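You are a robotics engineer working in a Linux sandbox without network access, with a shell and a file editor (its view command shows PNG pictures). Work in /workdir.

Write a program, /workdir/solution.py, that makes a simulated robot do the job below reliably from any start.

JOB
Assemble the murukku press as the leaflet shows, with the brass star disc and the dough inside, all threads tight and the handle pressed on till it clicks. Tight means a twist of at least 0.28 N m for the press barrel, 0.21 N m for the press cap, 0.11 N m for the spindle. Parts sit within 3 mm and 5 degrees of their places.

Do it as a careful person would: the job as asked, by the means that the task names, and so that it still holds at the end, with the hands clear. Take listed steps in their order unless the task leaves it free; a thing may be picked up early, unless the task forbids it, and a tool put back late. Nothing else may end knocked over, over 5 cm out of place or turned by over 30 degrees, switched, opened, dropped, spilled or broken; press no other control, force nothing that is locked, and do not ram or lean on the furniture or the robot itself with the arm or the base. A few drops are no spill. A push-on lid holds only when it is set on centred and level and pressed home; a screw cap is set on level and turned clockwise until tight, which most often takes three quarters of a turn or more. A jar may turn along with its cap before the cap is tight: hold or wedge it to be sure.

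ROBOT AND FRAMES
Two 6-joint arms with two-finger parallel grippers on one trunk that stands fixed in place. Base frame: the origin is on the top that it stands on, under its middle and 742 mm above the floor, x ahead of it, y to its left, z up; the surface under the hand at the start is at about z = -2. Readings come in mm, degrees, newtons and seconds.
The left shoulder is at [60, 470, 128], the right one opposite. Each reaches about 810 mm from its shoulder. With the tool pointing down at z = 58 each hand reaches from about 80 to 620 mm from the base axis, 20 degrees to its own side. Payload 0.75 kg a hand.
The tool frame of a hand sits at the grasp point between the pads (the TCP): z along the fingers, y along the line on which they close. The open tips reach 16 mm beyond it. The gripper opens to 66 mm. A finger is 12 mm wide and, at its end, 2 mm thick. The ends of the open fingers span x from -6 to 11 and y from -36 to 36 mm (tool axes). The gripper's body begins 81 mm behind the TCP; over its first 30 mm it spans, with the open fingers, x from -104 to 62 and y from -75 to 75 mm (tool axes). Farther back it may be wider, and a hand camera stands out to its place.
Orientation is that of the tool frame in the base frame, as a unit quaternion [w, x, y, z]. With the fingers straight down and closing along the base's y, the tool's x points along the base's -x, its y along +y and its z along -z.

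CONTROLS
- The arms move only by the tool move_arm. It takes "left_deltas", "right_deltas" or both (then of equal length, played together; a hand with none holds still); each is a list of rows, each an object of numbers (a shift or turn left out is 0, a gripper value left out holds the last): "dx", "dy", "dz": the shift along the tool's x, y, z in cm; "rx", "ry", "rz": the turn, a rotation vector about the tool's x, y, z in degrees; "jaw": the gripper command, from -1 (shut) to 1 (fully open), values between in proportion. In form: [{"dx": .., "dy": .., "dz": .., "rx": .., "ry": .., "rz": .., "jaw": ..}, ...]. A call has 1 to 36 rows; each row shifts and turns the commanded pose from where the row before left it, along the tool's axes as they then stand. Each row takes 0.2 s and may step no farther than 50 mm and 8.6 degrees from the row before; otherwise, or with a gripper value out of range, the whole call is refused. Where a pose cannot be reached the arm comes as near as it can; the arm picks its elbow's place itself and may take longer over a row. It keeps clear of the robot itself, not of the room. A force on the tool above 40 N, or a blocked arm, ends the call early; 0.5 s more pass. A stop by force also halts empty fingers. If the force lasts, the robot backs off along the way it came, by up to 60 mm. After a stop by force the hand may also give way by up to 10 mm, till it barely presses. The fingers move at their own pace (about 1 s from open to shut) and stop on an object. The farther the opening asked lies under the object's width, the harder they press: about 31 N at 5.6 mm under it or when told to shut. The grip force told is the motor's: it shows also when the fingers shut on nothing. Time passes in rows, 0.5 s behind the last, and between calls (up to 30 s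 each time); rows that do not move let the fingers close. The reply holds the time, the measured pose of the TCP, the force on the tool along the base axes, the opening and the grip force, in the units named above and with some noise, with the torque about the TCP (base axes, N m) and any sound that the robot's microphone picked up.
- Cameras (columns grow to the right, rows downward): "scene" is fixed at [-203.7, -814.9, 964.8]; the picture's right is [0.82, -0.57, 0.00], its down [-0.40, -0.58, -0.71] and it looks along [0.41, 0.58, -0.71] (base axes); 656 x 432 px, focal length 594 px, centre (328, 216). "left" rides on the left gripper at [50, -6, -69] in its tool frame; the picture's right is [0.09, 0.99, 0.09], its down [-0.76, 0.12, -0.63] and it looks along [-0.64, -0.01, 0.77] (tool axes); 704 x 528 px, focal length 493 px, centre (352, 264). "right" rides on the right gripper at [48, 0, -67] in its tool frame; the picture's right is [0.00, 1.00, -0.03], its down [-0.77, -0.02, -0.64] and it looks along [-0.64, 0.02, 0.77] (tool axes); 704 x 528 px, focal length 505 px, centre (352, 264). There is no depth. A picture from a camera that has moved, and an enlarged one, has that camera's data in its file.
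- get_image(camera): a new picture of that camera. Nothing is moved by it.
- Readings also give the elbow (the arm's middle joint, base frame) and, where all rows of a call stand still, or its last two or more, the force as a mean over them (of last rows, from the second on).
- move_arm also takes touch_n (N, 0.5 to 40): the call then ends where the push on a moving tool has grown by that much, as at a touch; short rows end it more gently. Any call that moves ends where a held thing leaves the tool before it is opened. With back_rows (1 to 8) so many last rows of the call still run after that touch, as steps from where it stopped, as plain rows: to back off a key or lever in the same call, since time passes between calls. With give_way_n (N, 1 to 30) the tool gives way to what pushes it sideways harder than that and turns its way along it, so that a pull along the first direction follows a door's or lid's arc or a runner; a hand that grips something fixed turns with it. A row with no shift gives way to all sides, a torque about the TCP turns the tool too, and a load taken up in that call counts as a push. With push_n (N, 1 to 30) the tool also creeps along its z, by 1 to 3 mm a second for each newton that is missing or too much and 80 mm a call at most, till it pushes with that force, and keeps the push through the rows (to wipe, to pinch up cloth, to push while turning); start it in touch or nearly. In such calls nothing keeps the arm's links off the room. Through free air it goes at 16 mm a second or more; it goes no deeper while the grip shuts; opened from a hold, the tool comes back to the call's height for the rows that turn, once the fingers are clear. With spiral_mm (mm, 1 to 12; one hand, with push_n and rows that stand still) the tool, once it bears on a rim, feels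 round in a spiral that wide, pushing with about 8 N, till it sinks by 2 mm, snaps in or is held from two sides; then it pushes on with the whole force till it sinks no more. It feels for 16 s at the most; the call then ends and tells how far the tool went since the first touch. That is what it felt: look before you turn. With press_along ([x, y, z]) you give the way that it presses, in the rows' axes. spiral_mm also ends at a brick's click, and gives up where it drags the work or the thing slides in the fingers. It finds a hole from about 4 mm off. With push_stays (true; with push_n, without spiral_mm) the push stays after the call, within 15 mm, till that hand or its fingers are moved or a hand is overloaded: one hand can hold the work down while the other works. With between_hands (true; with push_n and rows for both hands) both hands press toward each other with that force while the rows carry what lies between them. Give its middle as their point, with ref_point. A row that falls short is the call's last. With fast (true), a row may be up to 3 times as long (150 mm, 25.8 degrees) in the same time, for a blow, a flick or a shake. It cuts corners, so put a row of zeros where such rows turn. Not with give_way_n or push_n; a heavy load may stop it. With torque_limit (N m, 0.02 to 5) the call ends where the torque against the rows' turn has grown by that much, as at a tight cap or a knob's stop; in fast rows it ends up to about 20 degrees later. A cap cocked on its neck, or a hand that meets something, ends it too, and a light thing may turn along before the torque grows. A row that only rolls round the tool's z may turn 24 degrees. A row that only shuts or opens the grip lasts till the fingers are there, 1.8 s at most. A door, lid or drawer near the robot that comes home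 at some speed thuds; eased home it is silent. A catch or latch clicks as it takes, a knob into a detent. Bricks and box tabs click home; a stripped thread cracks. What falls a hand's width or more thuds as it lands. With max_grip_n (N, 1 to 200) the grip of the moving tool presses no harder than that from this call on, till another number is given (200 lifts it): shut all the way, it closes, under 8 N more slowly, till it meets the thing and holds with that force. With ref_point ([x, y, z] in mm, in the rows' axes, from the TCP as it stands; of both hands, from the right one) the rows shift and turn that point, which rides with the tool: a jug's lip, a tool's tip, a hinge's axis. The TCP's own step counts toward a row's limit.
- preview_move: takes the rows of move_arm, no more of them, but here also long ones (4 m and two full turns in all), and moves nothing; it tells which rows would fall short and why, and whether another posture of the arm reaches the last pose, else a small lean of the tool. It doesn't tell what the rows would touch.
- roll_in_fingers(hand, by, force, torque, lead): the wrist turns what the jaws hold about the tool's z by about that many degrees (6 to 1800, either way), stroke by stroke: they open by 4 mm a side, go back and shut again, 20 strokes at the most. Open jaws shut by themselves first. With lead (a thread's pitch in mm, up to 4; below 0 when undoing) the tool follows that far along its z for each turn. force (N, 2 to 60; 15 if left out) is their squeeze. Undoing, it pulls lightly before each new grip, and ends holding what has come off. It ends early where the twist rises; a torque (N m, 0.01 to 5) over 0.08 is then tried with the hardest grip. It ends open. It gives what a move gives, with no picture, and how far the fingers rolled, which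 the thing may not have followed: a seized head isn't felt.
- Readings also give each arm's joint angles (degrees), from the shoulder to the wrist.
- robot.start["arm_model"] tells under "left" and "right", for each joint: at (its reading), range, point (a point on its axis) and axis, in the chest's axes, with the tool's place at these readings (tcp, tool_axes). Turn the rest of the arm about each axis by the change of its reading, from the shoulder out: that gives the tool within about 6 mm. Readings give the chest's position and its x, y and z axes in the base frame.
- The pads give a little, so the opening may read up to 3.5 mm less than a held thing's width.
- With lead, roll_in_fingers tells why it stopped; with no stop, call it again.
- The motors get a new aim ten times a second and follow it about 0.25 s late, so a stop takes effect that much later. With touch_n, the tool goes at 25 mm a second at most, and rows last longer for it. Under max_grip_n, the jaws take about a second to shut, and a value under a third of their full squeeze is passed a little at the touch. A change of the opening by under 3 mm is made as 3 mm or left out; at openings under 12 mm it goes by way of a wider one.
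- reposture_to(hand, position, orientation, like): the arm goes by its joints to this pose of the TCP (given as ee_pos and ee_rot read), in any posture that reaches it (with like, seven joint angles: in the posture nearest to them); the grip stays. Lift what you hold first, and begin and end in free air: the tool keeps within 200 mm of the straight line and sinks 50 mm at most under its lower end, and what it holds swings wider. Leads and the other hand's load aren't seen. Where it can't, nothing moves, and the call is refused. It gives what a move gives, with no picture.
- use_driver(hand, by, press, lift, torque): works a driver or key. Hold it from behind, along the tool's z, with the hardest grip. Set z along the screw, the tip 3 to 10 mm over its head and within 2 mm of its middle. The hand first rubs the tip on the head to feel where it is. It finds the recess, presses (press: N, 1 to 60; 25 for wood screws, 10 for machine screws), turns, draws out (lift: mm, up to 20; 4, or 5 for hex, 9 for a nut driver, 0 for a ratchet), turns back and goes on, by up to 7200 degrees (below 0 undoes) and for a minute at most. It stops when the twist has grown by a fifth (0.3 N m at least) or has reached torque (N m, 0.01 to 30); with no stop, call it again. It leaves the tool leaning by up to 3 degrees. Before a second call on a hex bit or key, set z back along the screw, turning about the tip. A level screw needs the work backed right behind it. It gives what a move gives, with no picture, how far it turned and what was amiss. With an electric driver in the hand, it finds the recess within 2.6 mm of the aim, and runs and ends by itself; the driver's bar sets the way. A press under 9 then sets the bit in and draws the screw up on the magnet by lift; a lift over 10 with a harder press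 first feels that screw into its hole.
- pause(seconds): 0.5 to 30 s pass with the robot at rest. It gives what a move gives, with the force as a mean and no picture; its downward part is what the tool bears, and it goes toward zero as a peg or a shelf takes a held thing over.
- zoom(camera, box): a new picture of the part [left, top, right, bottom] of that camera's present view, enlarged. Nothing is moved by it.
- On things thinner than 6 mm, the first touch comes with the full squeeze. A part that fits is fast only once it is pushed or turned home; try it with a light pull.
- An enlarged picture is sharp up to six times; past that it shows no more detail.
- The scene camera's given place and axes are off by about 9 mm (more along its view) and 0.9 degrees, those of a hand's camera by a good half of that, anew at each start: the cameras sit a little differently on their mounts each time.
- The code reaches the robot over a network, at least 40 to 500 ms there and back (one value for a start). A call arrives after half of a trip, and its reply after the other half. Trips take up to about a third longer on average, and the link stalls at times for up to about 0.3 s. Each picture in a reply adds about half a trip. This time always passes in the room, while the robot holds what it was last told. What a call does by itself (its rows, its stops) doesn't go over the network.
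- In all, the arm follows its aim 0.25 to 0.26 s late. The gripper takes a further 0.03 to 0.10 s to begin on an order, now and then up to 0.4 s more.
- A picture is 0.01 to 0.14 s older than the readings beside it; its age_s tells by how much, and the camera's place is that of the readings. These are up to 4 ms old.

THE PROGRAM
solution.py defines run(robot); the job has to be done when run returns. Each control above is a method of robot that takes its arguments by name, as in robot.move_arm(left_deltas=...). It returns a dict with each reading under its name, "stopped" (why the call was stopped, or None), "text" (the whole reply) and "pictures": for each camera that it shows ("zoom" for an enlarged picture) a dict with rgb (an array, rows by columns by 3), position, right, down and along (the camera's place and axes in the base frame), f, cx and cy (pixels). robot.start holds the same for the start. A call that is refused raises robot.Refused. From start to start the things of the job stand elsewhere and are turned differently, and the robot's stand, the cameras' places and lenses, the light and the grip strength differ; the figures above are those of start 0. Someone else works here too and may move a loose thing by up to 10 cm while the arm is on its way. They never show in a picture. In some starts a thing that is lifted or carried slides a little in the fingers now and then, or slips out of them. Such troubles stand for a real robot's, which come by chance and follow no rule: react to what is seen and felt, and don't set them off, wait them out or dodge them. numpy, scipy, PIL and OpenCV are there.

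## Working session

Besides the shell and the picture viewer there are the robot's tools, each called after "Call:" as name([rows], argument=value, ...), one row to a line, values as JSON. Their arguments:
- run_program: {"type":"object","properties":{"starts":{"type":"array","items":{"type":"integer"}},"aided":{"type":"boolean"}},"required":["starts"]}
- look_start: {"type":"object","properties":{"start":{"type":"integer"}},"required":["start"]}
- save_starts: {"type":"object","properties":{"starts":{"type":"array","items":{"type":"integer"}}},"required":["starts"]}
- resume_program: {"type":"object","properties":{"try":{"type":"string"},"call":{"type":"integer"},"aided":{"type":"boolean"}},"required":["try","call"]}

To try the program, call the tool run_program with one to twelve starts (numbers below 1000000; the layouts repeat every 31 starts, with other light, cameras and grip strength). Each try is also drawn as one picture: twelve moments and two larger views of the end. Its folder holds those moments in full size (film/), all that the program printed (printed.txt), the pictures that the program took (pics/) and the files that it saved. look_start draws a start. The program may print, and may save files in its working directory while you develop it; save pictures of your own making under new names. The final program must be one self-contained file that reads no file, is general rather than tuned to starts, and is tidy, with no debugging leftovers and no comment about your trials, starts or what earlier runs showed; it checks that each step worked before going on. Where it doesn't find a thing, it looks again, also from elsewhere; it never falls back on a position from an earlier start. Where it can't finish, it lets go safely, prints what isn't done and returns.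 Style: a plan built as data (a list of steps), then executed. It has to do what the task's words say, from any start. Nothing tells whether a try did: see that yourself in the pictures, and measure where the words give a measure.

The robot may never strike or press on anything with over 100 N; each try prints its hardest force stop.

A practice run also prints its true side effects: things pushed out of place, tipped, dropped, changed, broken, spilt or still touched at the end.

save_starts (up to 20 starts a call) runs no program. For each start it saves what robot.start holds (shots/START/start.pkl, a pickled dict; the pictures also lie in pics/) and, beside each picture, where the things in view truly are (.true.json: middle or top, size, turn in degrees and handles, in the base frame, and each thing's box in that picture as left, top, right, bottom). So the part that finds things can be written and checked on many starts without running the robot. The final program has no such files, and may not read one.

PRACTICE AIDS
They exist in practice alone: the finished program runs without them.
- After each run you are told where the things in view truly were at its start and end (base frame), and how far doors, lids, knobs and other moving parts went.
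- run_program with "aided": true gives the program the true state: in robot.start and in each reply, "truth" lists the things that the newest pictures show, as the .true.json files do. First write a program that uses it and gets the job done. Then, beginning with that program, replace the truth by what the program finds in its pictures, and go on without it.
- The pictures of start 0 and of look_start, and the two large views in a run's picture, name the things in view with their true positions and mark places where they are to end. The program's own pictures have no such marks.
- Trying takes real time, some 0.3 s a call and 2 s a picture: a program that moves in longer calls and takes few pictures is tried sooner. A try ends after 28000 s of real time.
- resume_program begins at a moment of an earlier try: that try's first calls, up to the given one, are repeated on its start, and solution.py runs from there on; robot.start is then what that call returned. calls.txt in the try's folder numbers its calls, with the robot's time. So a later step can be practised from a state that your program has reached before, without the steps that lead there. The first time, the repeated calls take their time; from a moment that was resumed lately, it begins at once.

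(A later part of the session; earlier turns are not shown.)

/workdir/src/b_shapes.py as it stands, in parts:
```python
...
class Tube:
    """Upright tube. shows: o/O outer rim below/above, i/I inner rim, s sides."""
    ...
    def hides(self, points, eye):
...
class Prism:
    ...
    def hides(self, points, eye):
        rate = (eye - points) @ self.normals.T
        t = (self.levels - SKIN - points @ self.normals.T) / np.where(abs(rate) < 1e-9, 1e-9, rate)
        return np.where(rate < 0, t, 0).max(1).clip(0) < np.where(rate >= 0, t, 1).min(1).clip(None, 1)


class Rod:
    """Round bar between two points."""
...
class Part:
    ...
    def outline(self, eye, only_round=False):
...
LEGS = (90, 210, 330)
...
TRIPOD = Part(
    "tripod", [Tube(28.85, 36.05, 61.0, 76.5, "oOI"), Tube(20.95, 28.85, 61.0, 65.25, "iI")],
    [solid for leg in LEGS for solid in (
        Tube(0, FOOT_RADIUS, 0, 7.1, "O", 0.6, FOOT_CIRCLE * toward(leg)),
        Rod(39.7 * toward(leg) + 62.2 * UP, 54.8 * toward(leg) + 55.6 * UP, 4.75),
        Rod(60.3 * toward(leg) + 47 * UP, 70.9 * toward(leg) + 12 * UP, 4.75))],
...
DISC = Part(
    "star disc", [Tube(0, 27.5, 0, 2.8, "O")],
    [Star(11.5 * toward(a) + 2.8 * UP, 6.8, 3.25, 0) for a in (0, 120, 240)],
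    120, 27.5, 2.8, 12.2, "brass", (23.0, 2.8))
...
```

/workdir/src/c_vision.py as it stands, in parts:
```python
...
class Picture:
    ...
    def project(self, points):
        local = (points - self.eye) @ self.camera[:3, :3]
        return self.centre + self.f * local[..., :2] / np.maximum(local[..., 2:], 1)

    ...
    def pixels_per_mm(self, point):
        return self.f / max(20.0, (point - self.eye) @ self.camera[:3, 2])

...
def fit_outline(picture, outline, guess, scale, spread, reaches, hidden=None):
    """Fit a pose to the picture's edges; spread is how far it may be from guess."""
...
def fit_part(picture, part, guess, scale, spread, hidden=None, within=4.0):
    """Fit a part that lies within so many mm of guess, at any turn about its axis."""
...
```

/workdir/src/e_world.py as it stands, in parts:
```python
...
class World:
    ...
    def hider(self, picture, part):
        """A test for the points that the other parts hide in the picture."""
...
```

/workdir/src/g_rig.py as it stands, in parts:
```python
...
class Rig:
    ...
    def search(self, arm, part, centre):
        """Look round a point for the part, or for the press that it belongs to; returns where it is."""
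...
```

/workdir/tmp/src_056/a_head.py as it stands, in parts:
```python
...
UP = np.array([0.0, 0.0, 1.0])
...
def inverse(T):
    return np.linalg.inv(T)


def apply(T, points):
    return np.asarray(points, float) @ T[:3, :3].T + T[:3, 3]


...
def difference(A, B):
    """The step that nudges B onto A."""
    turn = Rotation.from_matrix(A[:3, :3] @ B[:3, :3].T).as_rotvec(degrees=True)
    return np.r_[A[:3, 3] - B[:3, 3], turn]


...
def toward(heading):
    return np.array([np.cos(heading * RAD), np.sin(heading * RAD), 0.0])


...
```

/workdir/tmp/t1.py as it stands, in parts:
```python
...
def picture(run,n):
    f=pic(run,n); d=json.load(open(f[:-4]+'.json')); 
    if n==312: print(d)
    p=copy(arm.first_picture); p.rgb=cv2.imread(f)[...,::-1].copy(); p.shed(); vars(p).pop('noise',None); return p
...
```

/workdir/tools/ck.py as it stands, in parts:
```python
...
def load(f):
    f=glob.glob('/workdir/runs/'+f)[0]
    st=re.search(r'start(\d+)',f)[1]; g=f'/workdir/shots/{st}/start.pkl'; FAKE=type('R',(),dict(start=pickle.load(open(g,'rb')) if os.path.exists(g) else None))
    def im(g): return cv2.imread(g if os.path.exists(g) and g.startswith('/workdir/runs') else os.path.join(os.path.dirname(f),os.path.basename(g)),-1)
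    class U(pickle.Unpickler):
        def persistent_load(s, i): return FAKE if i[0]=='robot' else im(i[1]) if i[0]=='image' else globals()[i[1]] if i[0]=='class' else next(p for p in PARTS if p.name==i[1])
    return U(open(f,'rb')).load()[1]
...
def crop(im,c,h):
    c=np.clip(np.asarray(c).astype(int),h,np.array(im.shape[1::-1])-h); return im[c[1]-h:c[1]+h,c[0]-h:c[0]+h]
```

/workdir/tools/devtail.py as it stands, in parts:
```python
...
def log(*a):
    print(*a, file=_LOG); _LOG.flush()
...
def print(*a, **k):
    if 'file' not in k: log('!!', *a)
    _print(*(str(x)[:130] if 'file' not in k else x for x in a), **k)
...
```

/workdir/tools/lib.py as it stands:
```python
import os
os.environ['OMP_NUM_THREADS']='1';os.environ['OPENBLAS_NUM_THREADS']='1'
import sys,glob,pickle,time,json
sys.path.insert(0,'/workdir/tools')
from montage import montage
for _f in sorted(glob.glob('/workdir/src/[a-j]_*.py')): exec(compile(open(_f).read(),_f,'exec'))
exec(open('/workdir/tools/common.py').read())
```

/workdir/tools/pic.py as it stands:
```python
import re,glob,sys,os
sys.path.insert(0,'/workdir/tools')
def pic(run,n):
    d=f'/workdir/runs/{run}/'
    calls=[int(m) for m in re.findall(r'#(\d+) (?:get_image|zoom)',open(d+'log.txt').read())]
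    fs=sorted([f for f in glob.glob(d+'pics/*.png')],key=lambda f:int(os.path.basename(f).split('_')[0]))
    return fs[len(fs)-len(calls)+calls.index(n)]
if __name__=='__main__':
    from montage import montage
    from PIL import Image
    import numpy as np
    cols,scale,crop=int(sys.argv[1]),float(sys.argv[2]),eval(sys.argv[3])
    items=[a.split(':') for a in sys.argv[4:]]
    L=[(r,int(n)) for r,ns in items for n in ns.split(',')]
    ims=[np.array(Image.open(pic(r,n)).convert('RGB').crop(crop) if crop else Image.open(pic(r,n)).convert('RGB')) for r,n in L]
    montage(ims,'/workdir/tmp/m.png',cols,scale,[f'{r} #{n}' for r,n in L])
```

View /workdir/tmp/m.png

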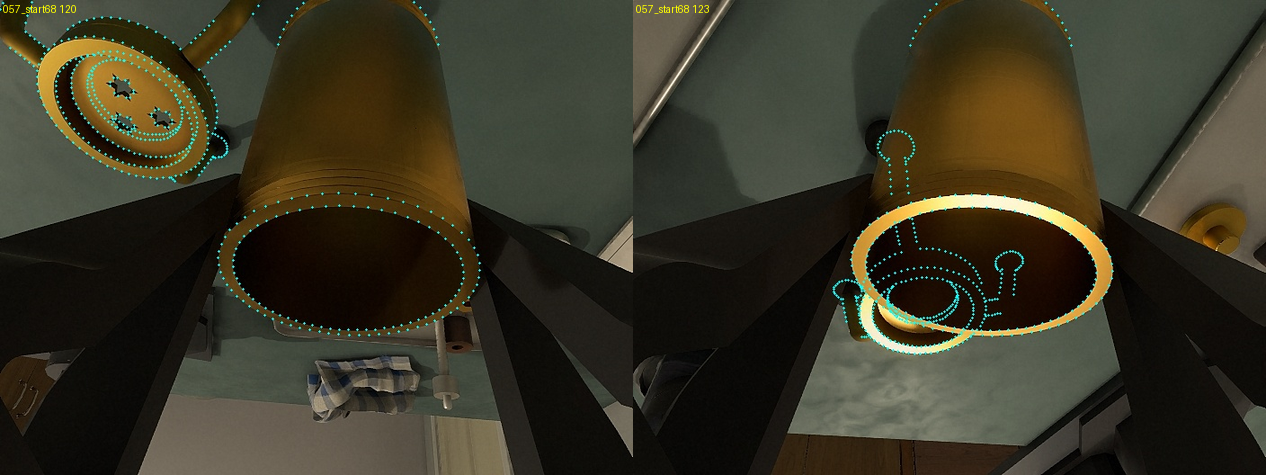

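```bash
cd /workdir && cat > tmp/a.py <<'E'
import sys; sys.path.insert(0,'tools')
exec(open('tools/ck.py').read())
import time
fs=sorted(glob.glob('runs/05[167]*/ck_*miss.pkl'))
ims=[]
for f in fs:
    rig=load(f[5:]); pic_,part=rig.missed; w=rig.world
    if part is not TRIPOD or part not in w.mounted: continue
    hidden=w.hider(pic_,part); T=w.current[part].pose
    fit=fit_part(pic_,part,T,w.scale,(10,10,10,2,2,10),hidden,4)
    f2=fit_outline(pic_, lambda eye: part.outline(eye, True), T, w.scale,(2, 2, 0.1, 0.05, 0.05, 0.05), (12, 8, 5, 3, 2.5), hidden)
    print(f[5:], [p.name for p in w.mounted], 'q %.2f view %.2f exp %.2f n %d'%(fit.quality,fit.in_view,fit.exposed,len(fit.points)) if fit else None, difference(fit.pose,T) if fit else '', 'round q %.2f n %d'%(f2.quality,len(f2.points)) if f2 else None, 'disc', w.current[DISC].at-T[:3,3] if DISC in w.mounted else '', 65.25*w.scale)
    if fit and fit.in_view>.4:
        im=pic_.rgb.copy()
        for u,wt in zip(pic_.project(apply(fit.pose,w.scale*fit.points)),fit.weights): cv2.circle(im,tuple(np.round(u).astype(int)),2,(0,255,0) if wt>0.2*fit.weights.max() else (255,0,0),-1)
        ims.append(crop(im,pic_.project(apply(T,50*UP)),200))
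ims=ims[:6]
while len(ims)%3: ims.append(ims[0]*0)
cv2.imwrite('tmp/m.png',np.vstack([np.hstack(ims[i:i+3]) for i in range(0,len(ims),3)])[...,::-1])
E
python tmp/a.py; sed -n '/^class Sighting/,/^def likely_places/p' src/c_vision.py
```

```text
051_start41/ck_0113_miss.pkl ['tripod', 'star disc'] q 0.91 view 0.33 exp 1.00 n 65 [-0.72  0.24  0.48  0.34  0.34 47.54] round q 0.94 n 63 disc [ 0.31  0.22 63.03] 61.950301520851966
051_start41/ck_0116_miss.pkl ['tripod', 'star disc'] None  None disc [ 0.31  0.22 63.03] 61.950301520851966
051_start41/ck_0118_miss.pkl ['tripod', 'star disc'] q 0.80 view 0.30 exp 1.00 n 60 [-0.4  -0.77 -0.42 -0.19  0.33 -0.16] round q 1.00 n 24 disc [ 0.31  0.22 63.03] 61.950301520851966
051_start41/ck_0120_miss.pkl ['tripod', 'star disc'] None  None disc [ 0.31  0.22 63.03] 61.950301520851966
051_start42/ck_0108_miss.pkl ['tripod', 'star disc'] None  None disc [-0.39  1.43 71.45] 70.32050470961262
051_start42/ck_0111_miss.pkl ['tripod', 'star disc'] None  None disc [-0.39  1.43 71.45] 70.32050470961262
051_start42/ck_0113_miss.pkl ['tripod', 'star disc'] q 0.89 view 0.32 exp 1.00 n 63 [ 0.09 -0.01 -0.25 -0.11 -0.07  0.02] round q 0.98 n 42 disc [-0.39  1.43 71.45] 70.32050470961262
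051_start42/ck_0115_miss.pkl ['tripod', 'star disc'] None  None disc [-0.39  1.43 71.45] 70.32050470961262
051_start47/ck_0105_miss.pkl ['tripod', 'star disc'] q 0.83 view 0.55 exp 1.00 n 109 [ 0.19  0.71  0.75 -0.03  0.15 -0.62] round q 0.89 n 104 disc [-1.13 -0.83 68.72] 67.6122593887494
051_start47/ck_0108_miss.pkl ['tripod', 'star disc'] None  None disc [-1.13 -0.83 68.72] 67.6122593887494
056_start52/ck_0079_miss.pkl ['tripod'] q 0.67 view 1.00 exp 1.00 n 257 [ 0.52  2.54  1.98  1.26 -0.12  0.44] round q 0.79 n 205 disc  70.23690003895291
056_start53/ck_0128_miss.pkl ['tripod'] q 0.71 view 1.00 exp 1.00 n 211 [-0.11  0.26  0.01 -0.05  0.17 23.89] round q 0.82 n 188 disc  69.02803863500661
056_start53/ck_0156_miss.pkl ['tripod', 'star disc'] q 0.58 view 0.30 exp 1.00 n 60 [-3.52 -2.69 -3.94  0.55  0.49  1.17] round q 0.61 n 46 disc [ 1.13  0.41 70.14] 69.02300651881981
056_start53/ck_0159_miss.pkl ['tripod', 'star disc'] None  None disc [ 1.13  0.41 70.14] 69.02300651881981
056_start53/ck_0161_miss.pkl ['tripod', 'star disc'] q 0.91 view 0.29 exp 1.00 n 58 [-0.44 -2.4  -1.39 -1.14  0.11  1.06] round q 0.97 n 34 disc [ 1.13  0.41 70.14] 69.02300651881981
056_start60/ck_0081_miss.pkl ['tripod'] q 0.74 view 1.00 exp 1.00 n 252 [ 0.49 -0.13  0.32 -0.14 -0.12 -0.25] round q 0.76 n 232 disc  69.32505166681972
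057_start53/ck_0154_miss.pkl ['tripod', 'star disc'] q 0.54 view 0.26 exp 1.00 n 52 [-4.85 -6.22 -6.02 -0.12  0.67 -2.48] round q 0.64 n 45 disc [-0.41 -0.44 70.13] 69.00816446415804
057_start53/ck_0157_miss.pkl ['tripod', 'star disc'] None  None disc [-0.41 -0.44 70.13] 69.00816446415804
057_start53/ck_0159_miss.pkl ['tripod', 'star disc'] q 0.82 view 0.33 exp 1.00 n 65 [-0.72  0.34 -0.18  0.06  0.43 -0.67] round q 1.00 n 28 disc [-0.41 -0.44 70.13] 69.00816446415804
057_start53/ck_0161_miss.pkl ['tripod', 'star disc'] None  None disc [-0.41 -0.44 70.13] 69.00816446415804
057_start57/ck_0108_miss.pkl ['tripod', 'star disc'] q 0.73 view 0.84 exp 1.00 n 169 [-0.32 -0.99 -0.27 -0.62  0.16 -0.07] round q 0.80 n 153 disc [ 1.47 -0.29 61.11] 60.179025600814356
057_start57/ck_0111_miss.pkl ['tripod', 'star disc'] q 0.93 view 0.34 exp 1.00 n 69 [ 0.46 -0.72 -0.66 -0.09  0.15  0.32] round q 0.98 n 57 disc [ 1.47 -0.29 61.11] 60.179025600814356
057_start57/ck_0113_miss.pkl ['tripod', 'star disc'] q 1.00 view 0.24 exp 1.00 n 48 [-0.49 -1.32 -1.16  0.49 -1.46 -4.49] round q 1.00 n 41 disc [ 1.47 -0.29 61.11] 60.179025600814356
057_start57/ck_0115_miss.pkl ['tripod', 'star disc'] None  None disc [ 1.47 -0.29 61.11] 60.179025600814356
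057_start61/ck_0079_miss.pkl ['tripod'] q 0.64 view 1.00 exp 1.00 n 260 [ 0.18  1.41  1.7   0.4  -0.04  0.36] round q 0.71 n 213 disc  68.8456941212393
057_start67/ck_0077_miss.pkl ['tripod'] q 0.75 view 1.00 exp 1.00 n 246 [  0.88   0.78   0.51   0.38  -0.33 -13.01] round q 0.83 n 236 disc  68.04887163463431
057_start68/ck_0120_miss.pkl ['tripod', 'star disc'] q 0.70 view 1.00 exp 1.00 n 205 [-0.   -0.38 -0.01 -0.41 -0.1   0.06] round q 0.69 n 154 disc [ 1.31 -0.75 68.19] 67.12621941127722
class Sighting:
    """An outline fitted to a picture."""
    picture: Picture
    pose: np.ndarray
    points: np.ndarray      # on the model, at scale 1
    uv: np.ndarray
    normals: np.ndarray
    weights: np.ndarray
    quality: float          # share of the edges in view that were found
    in_view: float          # share of the outline that is in view; a long one counts as whole sooner
    exposed: float          # the share that is not hidden


def fit_outline(picture, outline, guess, scale, spread, reaches, hidden=None):
    """Fit a pose to the picture's edges; spread is how far it may be from guess."""
    T = guess
    prior = 1 / np.square(spread)
    for reach in reaches:
        points, tangents = outline(apply(inverse(T), picture.eye) / scale)
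        placed = apply(T, scale * points)
        uv, normals = picture.project_edges(placed, tangents @ T[:3, :3].T)
        exposed = ~hidden(placed) if hidden else np.ones(len(placed), bool)
        seen = picture.shows(uv) & exposed
        if seen.sum() < 16:
            return None
        points, uv, normals = points[seen], uv[seen], normals[seen]
        offset, found = picture.nearest_edges(uv, normals, reach)
        uv = uv + offset[:, None] * normals
        slack = max(0.5, reach / 4)
        for _ in range(3):
            placed = apply(T, scale * points)
            miss = ((uv - picture.project(placed)) * normals).sum(1)
            weights = found / (1 + (miss / slack) ** 2) / (2 * slack) ** 2
            rate = picture.edge_gradient(placed, normals)
            jacobian = np.c_[rate, np.cross(placed - T[:3, 3], rate) * RAD]
            T = nudged(T, np.linalg.solve(jacobian.T @ (jacobian * weights[:, None]) + np.diag(prior),
                                          jacobian.T @ (weights * miss) + prior * difference(guess, T)))
    quality = float(np.mean(found & (abs(miss) < 2 * slack)))
    shares = np.minimum([seen.sum(), exposed.sum()], 200) / min(len(seen), 200)
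    return Sighting(picture, T, points, uv, normals, weights, quality, *shares)


def fit_part(picture, part, guess, scale, spread, hidden=None, within=4.0):
    """Fit a part that lies within so many mm of guess, at any turn about its axis."""
    density = picture.pixels_per_mm(apply(guess, scale * part.height * UP))
    fine = max(2.0, 0.7 * density)
    reaches = [max(fine, share * within * density) for share in (1, 0.75, 0.5, 0.3, 0, 0)]
    if part.period:
        rough = fit_outline(picture, lambda eye: part.outline(eye, True), guess, scale, spread,
                            reaches[:4], hidden)
        if rough is None:
            return None

        def merit(T):
            points, tangents = part.outline(apply(inverse(T), picture.eye) / scale)
            uv, normals = picture.project_edges(apply(T, scale * points), tangents @ T[:3, :3].T)
            return picture.agreement(uv[None], normals, 1.5).mean()

        guess = max((rough.pose @ spun(a) for a in np.arange(-part.period / 2, part.period / 2, 3)), key=merit)
        reaches = reaches[1:]
    return fit_outline(picture, part.outline, guess, scale, spread, reaches, hidden)


def likely_places(picture, part, guess, scale, radius, count, hidden):
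```

View /workdir/tmp/m.png

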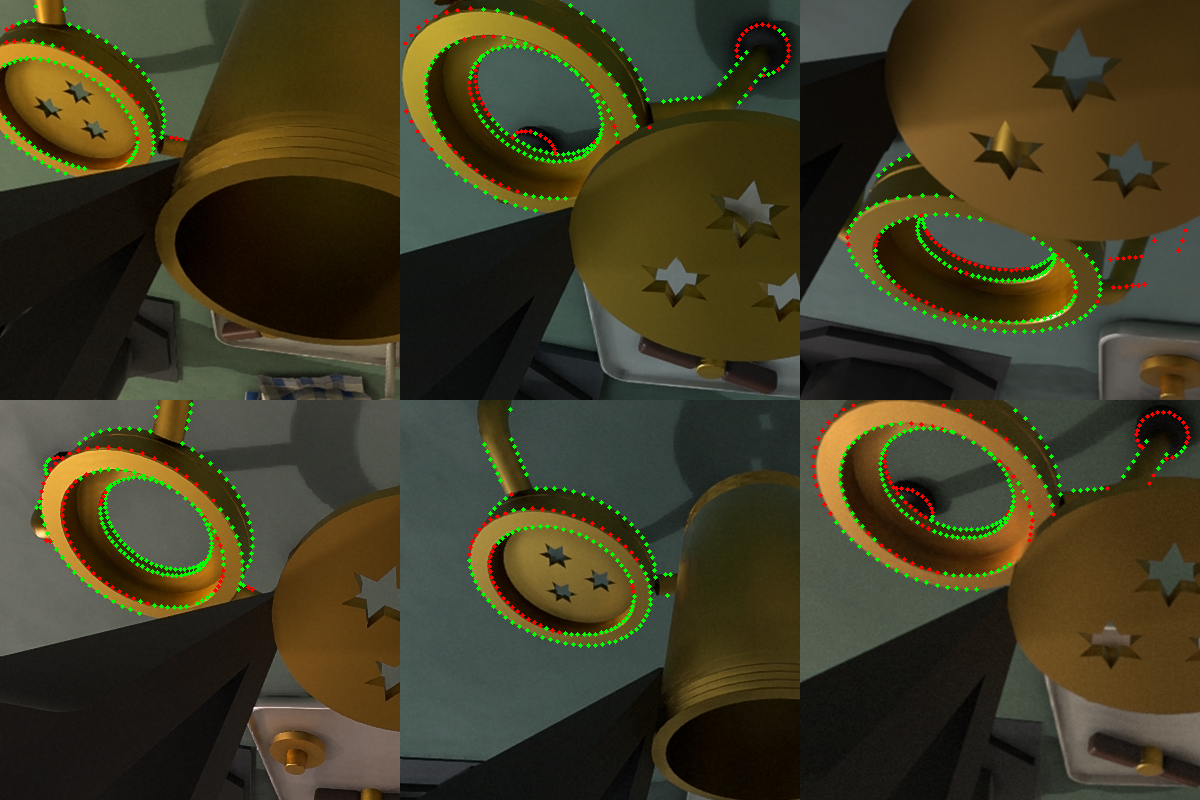

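```bash
cd /workdir && cat > tmp/a.py <<'E'
import sys; sys.path.insert(0,'tools')
exec(open('tools/ck.py').read())
ims=[]
for f in ['056_start60/ck_0081_miss.pkl','057_start57/ck_0108_miss.pkl','056_start52/ck_0079_miss.pkl','057_start68/ck_0120_miss.pkl']:
    rig=load(f); p,part=rig.missed; w=rig.world
    hidden=w.hider(p,part); T=w.current[part].pose
    fit=fit_part(p,part,T,w.scale,(10,10,10,2,2,10),hidden,4)
    h=int(42*p.pixels_per_mm(apply(T,70*UP))); c=p.project(apply(T,70*UP)).astype(int); c=np.maximum(c,h); k=340/h
    im=cv2.resize(p.rgb[c[1]-h:c[1]+h,c[0]-h:c[0]+h],(680,680),interpolation=cv2.INTER_CUBIC); im=(255*(im/255)**.7).astype(np.uint8)
    for u,wt in zip(p.project(apply(fit.pose,w.scale*fit.points)),fit.weights): cv2.circle(im,tuple(np.round((u-c+h+.5)*k-.5).astype(int)),1,(0,255,0) if wt>0.2*fit.weights.max() else (255,0,0),-1)
    ims.append(im)
cv2.imwrite('tmp/m.png',np.vstack([np.hstack(ims[i:i+2]) for i in range(0,len(ims),2)])[...,::-1])
E
python tmp/a.py
```

```text
(no output)
```

View /workdir/tmp/m.png

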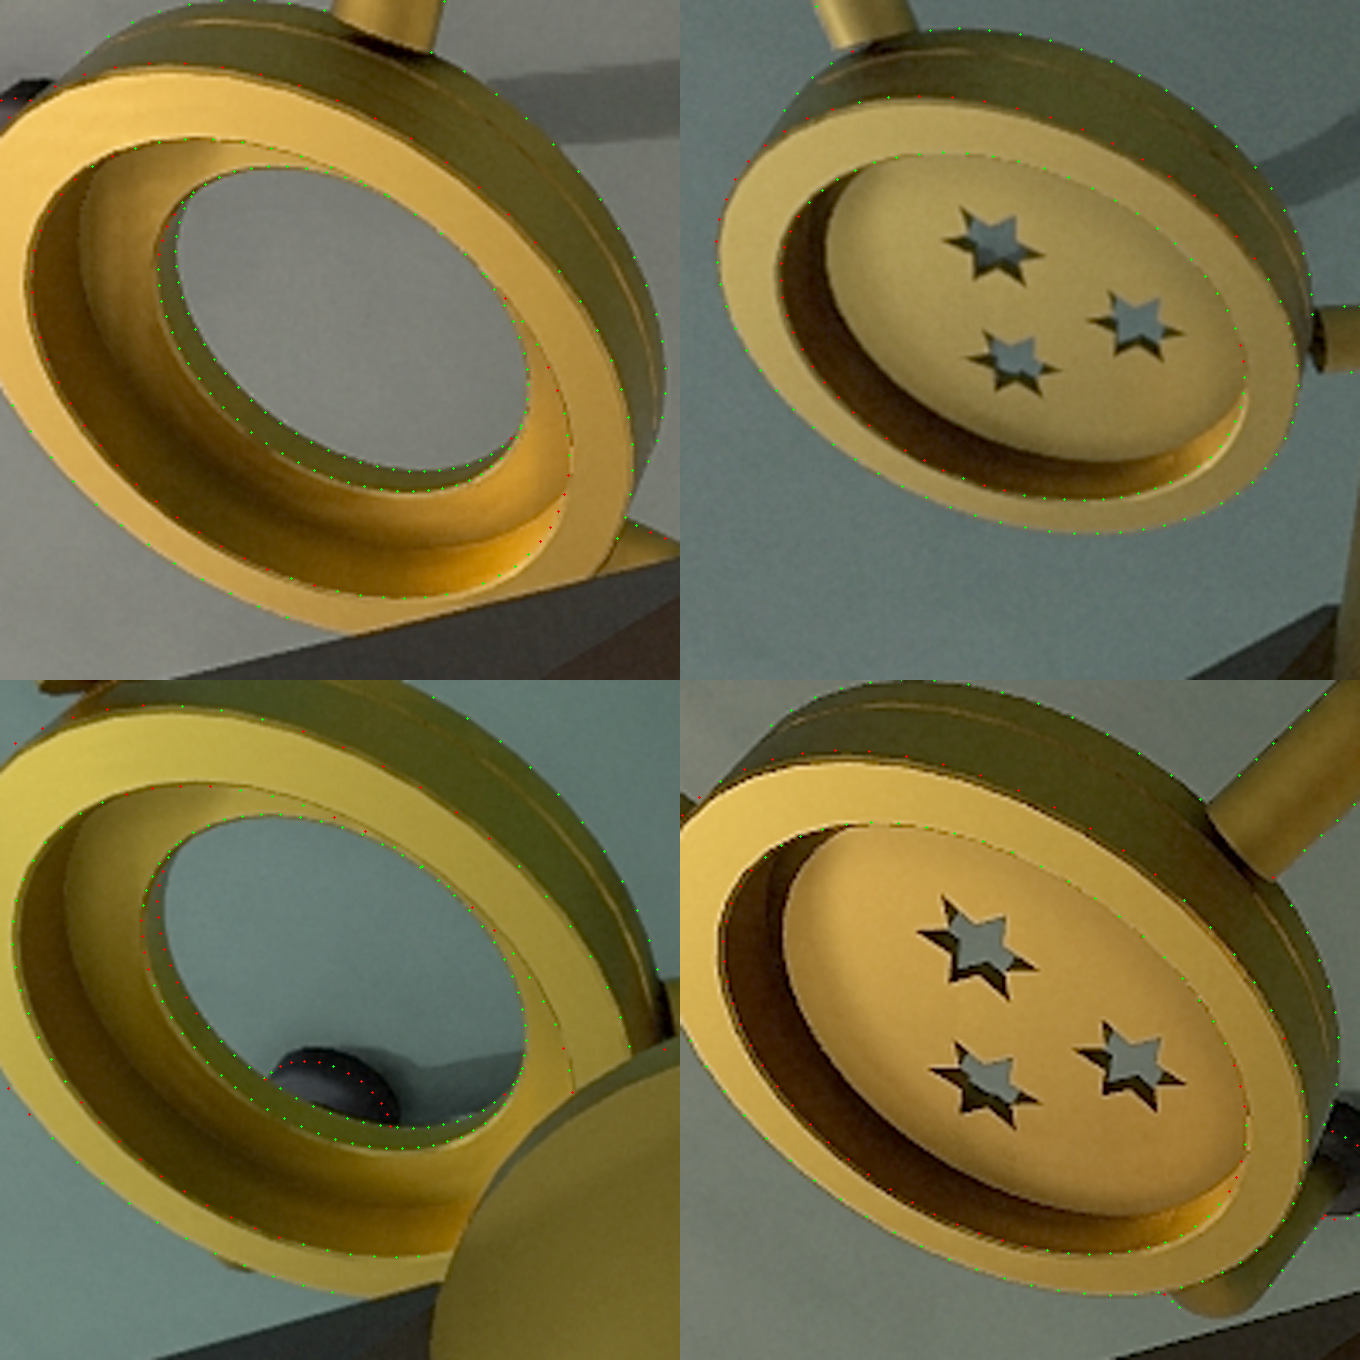

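```bash
cd /workdir && cat > tmp/a.py <<'E'
import sys; sys.path.insert(0,'tools')
exec(open('tools/ck.py').read())
import time
S=[]
for f in sorted(glob.glob('runs/057*/ck_*_s3.pkl')):
    rig=load(f[5:]); w=rig.world
    for pl in w.placements:
        if pl.part is TRIPOD:
            for s in pl.sightings:
                d=s.picture.pixels_per_mm(apply(s.pose,76*UP))
                if d>2.2 and s.exposed>.99 and len(s.points)>190: S.append((s.picture,s.pose,w.scale,d,s))
print(len(S))
S=S[::max(1,len(S)//30)]
for f in ['056_start60/ck_0081_miss.pkl','056_start52/ck_0079_miss.pkl','056_start53/ck_0128_miss.pkl','057_start61/ck_0079_miss.pkl','057_start67/ck_0077_miss.pkl']:
    rig=load(f); p,part=rig.missed; w=rig.world; S.append((p,w.current[part].pose,w.scale,5,None))
def model(P):
    return replace(TRIPOD, round_solids=[Tube(28.85,P['ro'],P['zb'],P['zt']-0.7,"o"),Tube(P['ti'],P['to'],70,P['zt'],"OI"), Tube(P['li'],28.85,P['zb'],P['zl'],"iI")],
      other_solids=[solid for leg in LEGS for solid in (Tube(0,P['fr'],0,P['fz'],"O",0.6,P['fc']*toward(leg)),
        Rod(39.7 * toward(leg) + 62.2 * UP, 54.8 * toward(leg) + 55.6 * UP, 4.75),
        Rod(60.3 * toward(leg) + 47 * UP, 70.9 * toward(leg) + 12 * UP, 4.75))])
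def score(m,ret=False):
    q=[]
    for p,T,s,d,sg in S:
        fine=max(2,.7*p.pixels_per_mm(apply(T,76*UP)))
        hid=None
        if sg is not None and not np.any(abs(np.hypot(*sg.points[:,:2].T)-20.95)<.1):
            hid=lambda pts,T=T,s=s,p=p: DISC.hides(apply(inverse(T),pts)/s-65.25*UP, apply(inverse(T),p.eye)/s-65.25*UP)
        f=fit_outline(p,m.outline,T,s,(10,10,10,2,2,10),[2*fine,fine,fine,fine],hid); q.append((f.quality,np.mean(f.weights)*(2*max(.5,fine/4))**2))
    q=np.array(q)
    return q if ret else q[:,1].mean()
q=score(TRIPOD,1);print(q.mean(0),np.sort(q[:,0])[:10],q[-5:,0])
P=dict(ro=36.05,zb=61.,zt=76.5,ti=29.2,to=35.6,li=20.95,zl=65.25,fr=10.7,fz=7.1,fc=72.1)
b=score(model(P));print(b)
t=time.time()
for step in (.4,.2,.2,.1):
    for k in P:
        if k=='zt': continue
        for sg in (1,-1):
            ok=False
            while True:
                Q=dict(P);Q[k]+=sg*step; v=score(model(Q))
                if v>b+1e-4: P,b,ok=Q,v,True
                else: break
            if ok: break
    print(step,b,{k:round(v,2) for k,v in P.items()},time.time()-t,flush=True)
q=score(model(P),1);print(q.mean(0),np.sort(q[:,0])[:10],q[-5:,0])
E
timeout 560 python tmp/a.py
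```

```text
75
[0.85 0.66] [0.67 0.7  0.72 0.74 0.74 0.75 0.75 0.77 0.8  0.8 ] [0.74 0.74 0.8  0.67 0.72]
0.5484367997472898
0.4 0.6178588587247825 {'ro': 36.05, 'zb': 60.6, 'zt': 76.5, 'ti': 29.6, 'to': 36.0, 'li': 20.95, 'zl': 65.25, 'fr': 10.7, 'fz': 7.1, 'fc': 72.1} 16.794806241989136
0.2 0.6981120218843087 {'ro': 36.05, 'zb': 60.6, 'zt': 76.5, 'ti': 29.0, 'to': 36.0, 'li': 20.95, 'zl': 65.45, 'fr': 10.7, 'fz': 7.1, 'fc': 72.1} 36.17070388793945
0.2 0.7019714859090712 {'ro': 35.85, 'zb': 60.6, 'zt': 76.5, 'ti': 29.0, 'to': 36.0, 'li': 20.95, 'zl': 65.45, 'fr': 10.7, 'fz': 7.1, 'fc': 72.1} 53.47440838813782
0.1 0.7112104930089405 {'ro': 35.95, 'zb': 60.7, 'zt': 76.5, 'ti': 28.9, 'to': 36.0, 'li': 20.95, 'zl': 65.45, 'fr': 10.7, 'fz': 7.2, 'fc': 72.1} 69.62048196792603
[0.87 0.71] [0.7  0.7  0.76 0.76 0.77 0.77 0.79 0.82 0.82 0.83] [0.76 0.77 0.89 0.7  0.76]
```

```bash
cd /workdir && python - <<'E'
s=open('tmp/a.py').read()
s=s.replace("P=dict(ro=36.05,zb=61.,zt=76.5,ti=29.2,to=35.6,li=20.95,zl=65.25,fr=10.7,fz=7.1,fc=72.1)","P=dict(ro=36.05,zb=60.5,zt=76.5,ti=29.0,fil=1.0,li=20.95,zl=65.25,fr=10.7,fz=7.1,fc=72.1,zi=76.4)")
s=s.replace("""[Tube(28.85,P['ro'],P['zb'],P['zt']-0.7,"o"),Tube(P['ti'],P['to'],70,P['zt'],"OI"),""","""[Tube(30,P['ro'],P['zb'],P['zt'],"oO",min(.99,P['fil'])),Tube(P['ti'],30,P['zb'],P['zi'],"I"),""")
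open('tmp/b.py','w').write(s)
E
timeout 560 python tmp/b.py
```

```text
75
[0.85 0.66] [0.67 0.7  0.72 0.74 0.74 0.75 0.75 0.77 0.8  0.8 ] [0.74 0.74 0.8  0.67 0.72]
0.6334137288583266
0.4 0.659046619672201 {'ro': 36.45, 'zb': 60.5, 'zt': 76.5, 'ti': 29.0, 'fil': 1.0, 'li': 20.95, 'zl': 65.25, 'fr': 10.7, 'fz': 7.1, 'fc': 72.1, 'zi': 76.4} 19.88716721534729
0.2 0.6722794995403588 {'ro': 36.25, 'zb': 60.5, 'zt': 76.5, 'ti': 28.8, 'fil': 0.8, 'li': 20.95, 'zl': 65.25, 'fr': 10.7, 'fz': 6.9, 'fc': 72.1, 'zi': 76.4} 44.00191020965576
0.2 0.6903424224632537 {'ro': 36.05, 'zb': 60.3, 'zt': 76.5, 'ti': 28.8, 'fil': 0.6, 'li': 20.95, 'zl': 65.05, 'fr': 10.7, 'fz': 6.5, 'fc': 72.3, 'zi': 76.4} 69.66731691360474
0.1 0.692790082003641 {'ro': 36.05, 'zb': 60.3, 'zt': 76.5, 'ti': 28.8, 'fil': 0.5, 'li': 20.95, 'zl': 65.15, 'fr': 10.7, 'fz': 6.5, 'fc': 72.3, 'zi': 76.4} 90.53555393218994
[0.85 0.69] [0.7  0.71 0.73 0.73 0.75 0.76 0.77 0.78 0.8  0.81] [0.73 0.77 0.86 0.7  0.75]
```

```bash
cd /workdir && cat > tmp/c.py <<'E'
import glob,re
for f in sorted(glob.glob('runs/0*/log.txt')):
    s=open(f).read()
    m=re.search(r'===== 3 (.*?)INSPECT barrel proud (\S+) tilt (\S+) \[[^]]*\] moved (\[[^]]*\])',s,re.S)
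    if not m: continue
    L=[l for l in m[1].split('\n') if 'DRIFT' in l or 'DIP' in l]
    out=[]
    for a,b in zip(L,L[1:]):
        if 'DIP' in a and 'DRIFT' in b:
            g=re.search(r'\] \[(\S*)\] offset \[(.*)\]',b); v=[float(x) for x in g[2].split()]; out.append('q%s r%.1f z%.1f'%(g[1],(v[0]**2+v[1]**2)**.5,v[2]))
    print(f[5:-8].replace('start',''),' | '.join(out),'->',m[2],m[3],re.sub(' +',' ',m[4]))
E
python tmp/c.py
```

```text
049_0 q0 r0.0 z-1.7 -> -1.27 0.3 [0.51 0.2 ]
049_13 q0 r0.3 z-0.7 -> 0.78 0.6 [ 0.4 -0.7]
049_2 q0 r2.0 z0.8 | q0 r1.1 z0.7 | q0 r1.2 z0.9 | q0 r0.1 z-1.5 -> -0.26 0.5 [ 0.71 -0.92]
049_20 q0 r0.4 z-1.3 -> 0.25 0.5 [-0.77 -0.94]
049_26 q0 r0.5 z-0.1 -> 0.69 0.6 [ 0.37 -0.38]
049_27 q0.95 r1.2 z0.1 | q1.0 r0.7 z-1.8 -> -1.08 0.5 [ 0.08 -0.95]
049_28 q0 r0.8 z-2.4 -> -1.47 0.5 [-0.29 -0.2 ]
049_29 q0.69 r2.2 z0.8 | q0.64 r1.9 z0.3 | q0.95 r0.3 z-1.6 -> -1.13 0.6 [ 0.47 -0.31]
049_30 q0 r0.2 z-0.4 -> 0.23 0.0 [ 0.12 -0.36]
049_32 q0 r2.0 z2.9 | q0 r1.5 z0.7 | q0 r1.5 z0.6 | q0 r2.6 z0.5 | q0 r1.0 z-1.7 -> -1.44 0.3 [-0.35 -1.35]
049_4 q0 r1.2 z-0.8 -> 0.98 0.3 [ 0.93 -1.29]
049_9 q0 r0.9 z4.8 -> -0.46 0.3 [ 0.79 -0.87]
050_13 q0 r0.5 z-0.1 -> 0.78 0.6 [ 0.38 -0.27]
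050_2 q0 r1.3 z0.8 | q0 r1.3 z-1.4 -> -0.37 0.5 [ 0.98 -1.04]
050_20 q0 r1.8 z1.0 | q0 r0.4 z-1.2 -> -0.08 0.5 [ 0.04 -0.96]
050_26 q0 r1.7 z1.1 | q0 r0.3 z-1.3 -> -0.14 0.7 [ 0.61 -0.66]
050_30 q0.93 r0.7 z-0.1 -> 0.79 0.8 [ 0.37 -1.26]
050_33 q0 r0.5 z-1.3 -> 0.25 0.4 [ 0.45 -1.08]
050_34 q0.79 r1.7 z0.2 | q0.86 r1.6 z0.6 | q0.95 r1.7 z0.1 | q0.95 r2.1 z0.3 | q0.82 r1.1 z0.1 | q0.97 r0.4 z-2.0 -> -0.52 0.3 [-0.37 -0.79]
050_35 q0 r1.1 z1.1 | q0 r0.5 z-1.4 -> 0.33 0.4 [-0.19 -1.12]
050_36 q0 r0.1 z-2.0 -> -1.16 0.2 [ 0.75 -0.3 ]
050_37 q0 r1.7 z-0.0 | q0 r1.0 z-0.5 | q0 r1.0 z-0.5 -> -0.84 0.2 [-0.74 -1.83]
050_38 q0.84 r1.8 z1.0 | q0.74 r3.2 z1.0 | q1.0 r0.7 z-1.0 -> 0.81 0.3 [ 0.16 -1.15]
050_4 q0 r0.1 z-1.1 -> -0.62 0.4 [0.04 0.01]
051_39 q0.89 r0.2 z-1.4 -> -0.32 0.1 [ 0.23 -0.91]
051_40 q0 r1.2 z0.7 | q0 r1.3 z0.4 | q0 r1.0 z-2.0 -> -0.37 0.5 [-0.49 -0.96]
051_41 q0 r0.2 z-1.9 -> 0.20 0.2 [-0.05 -1.23]
051_42 q0 r1.0 z0.6 | q0 r0.1 z-0.1 -> 2.61 0.5 [ 0.18 -1.15]
051_43 q0 r0.2 z-2.1 -> -1.97 0.3 [-0.05 0.21]
051_44 q0 r0.5 z0.1 -> 0.67 0.7 [-0.49 -0.26]
051_45 q0 r0.6 z-1.6 -> -0.57 0.6 [-0.53 -0.84]
051_46 q0 r0.4 z-0.3 -> 0.44 0.8 [ 0.4 -0.68]
051_47 q0 r0.3 z-0.1 -> 0.90 0.6 [-0.1 -0.8]
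051_48 q0 r1.4 z0.5 | q0 r1.4 z0.5 | q0 r0.6 z-1.9 -> 0.22 0.3 [ 0.37 -0.73]
051_49 q0 r0.3 z-0.6 -> 0.65 0.2 [0.25 0.43]
051_50 q0 r0.6 z-1.4 -> 0.80 0.4 [ 0.62 -1.58]
056_52 q0 r0.2 z1.1 -> 0.61 0.3 [-0. -0.96]
056_53 q0 r3.7 z5.3 | q0 r0.7 z-1.1 -> -0.04 0.1 [ 0.69 -0.67]
056_57 q0.97 r1.1 z-0.0 | q0.95 r1.2 z0.3 | q0.86 r2.7 z0.9 | q0.36 r3.4 z0.3 | q0.29 r0.5 z0.8 -> -0.53 11.1 [ 3.21 -0.33]
056_60 q0.88 r0.9 z-1.5 -> -0.13 0.5 [-0.22 -0.51]
056_61 q0 r0.6 z-0.5 -> 0.90 0.9 [ 1.51 -0.69]
057_53 q0 r0.2 z-1.3 -> 0.24 0.2 [-0.08 0.62]
057_57 q0.95 r1.1 z0.1 | q0.93 r1.2 z0.3 | q0.95 r1.2 z-0.1 | q0.96 r0.3 z0.0 -> 1.01 0.8 [ 1.45 -1.24]
057_60 q0.94 r1.7 z1.0 | q0 r0.6 z-1.7 -> -0.93 0.4 [-0.21 0.56]
057_61 q0 r1.0 z7.0 | q0 r0.9 z0.0 -> -6.29 0.4 [ 0.89 -0.41]
057_63 q0 r0.0 z-1.5 -> -0.77 0.3 [ 0.19 -0.87]
057_64 q0 r1.0 z1.0 | q0 r0.6 z-1.3 -> 0.58 0.5 [-0.55 -0.85]
057_65 q0 r1.6 z0.6 | q0 r0.9 z-1.8 -> -0.72 0.1 [ 0.89 -0.82]
057_66 q0 r1.0 z-0.9 -> 0.67 0.0 [ 0.02 -1.5 ]
057_67 q0 r1.8 z0.6 | q0 r0.3 z-2.4 -> -1.33 0.4 [ 0.79 -1.31]
057_68 q0.38 r1.2 z5.8 | q0.48 r1.7 z6.0 | q0.4 r0.7 z6.0 -> -0.14 13.8 [2.41 1.59]
057_69 q0 r0.1 z-1.7 -> 0.17 0.4 [ 0.44 -0.5 ]
057_70 q0.82 r1.3 z0.9 | q0 r0.9 z-1.1 -> -0.47 0.4 [ 0.54 -0.47]
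```

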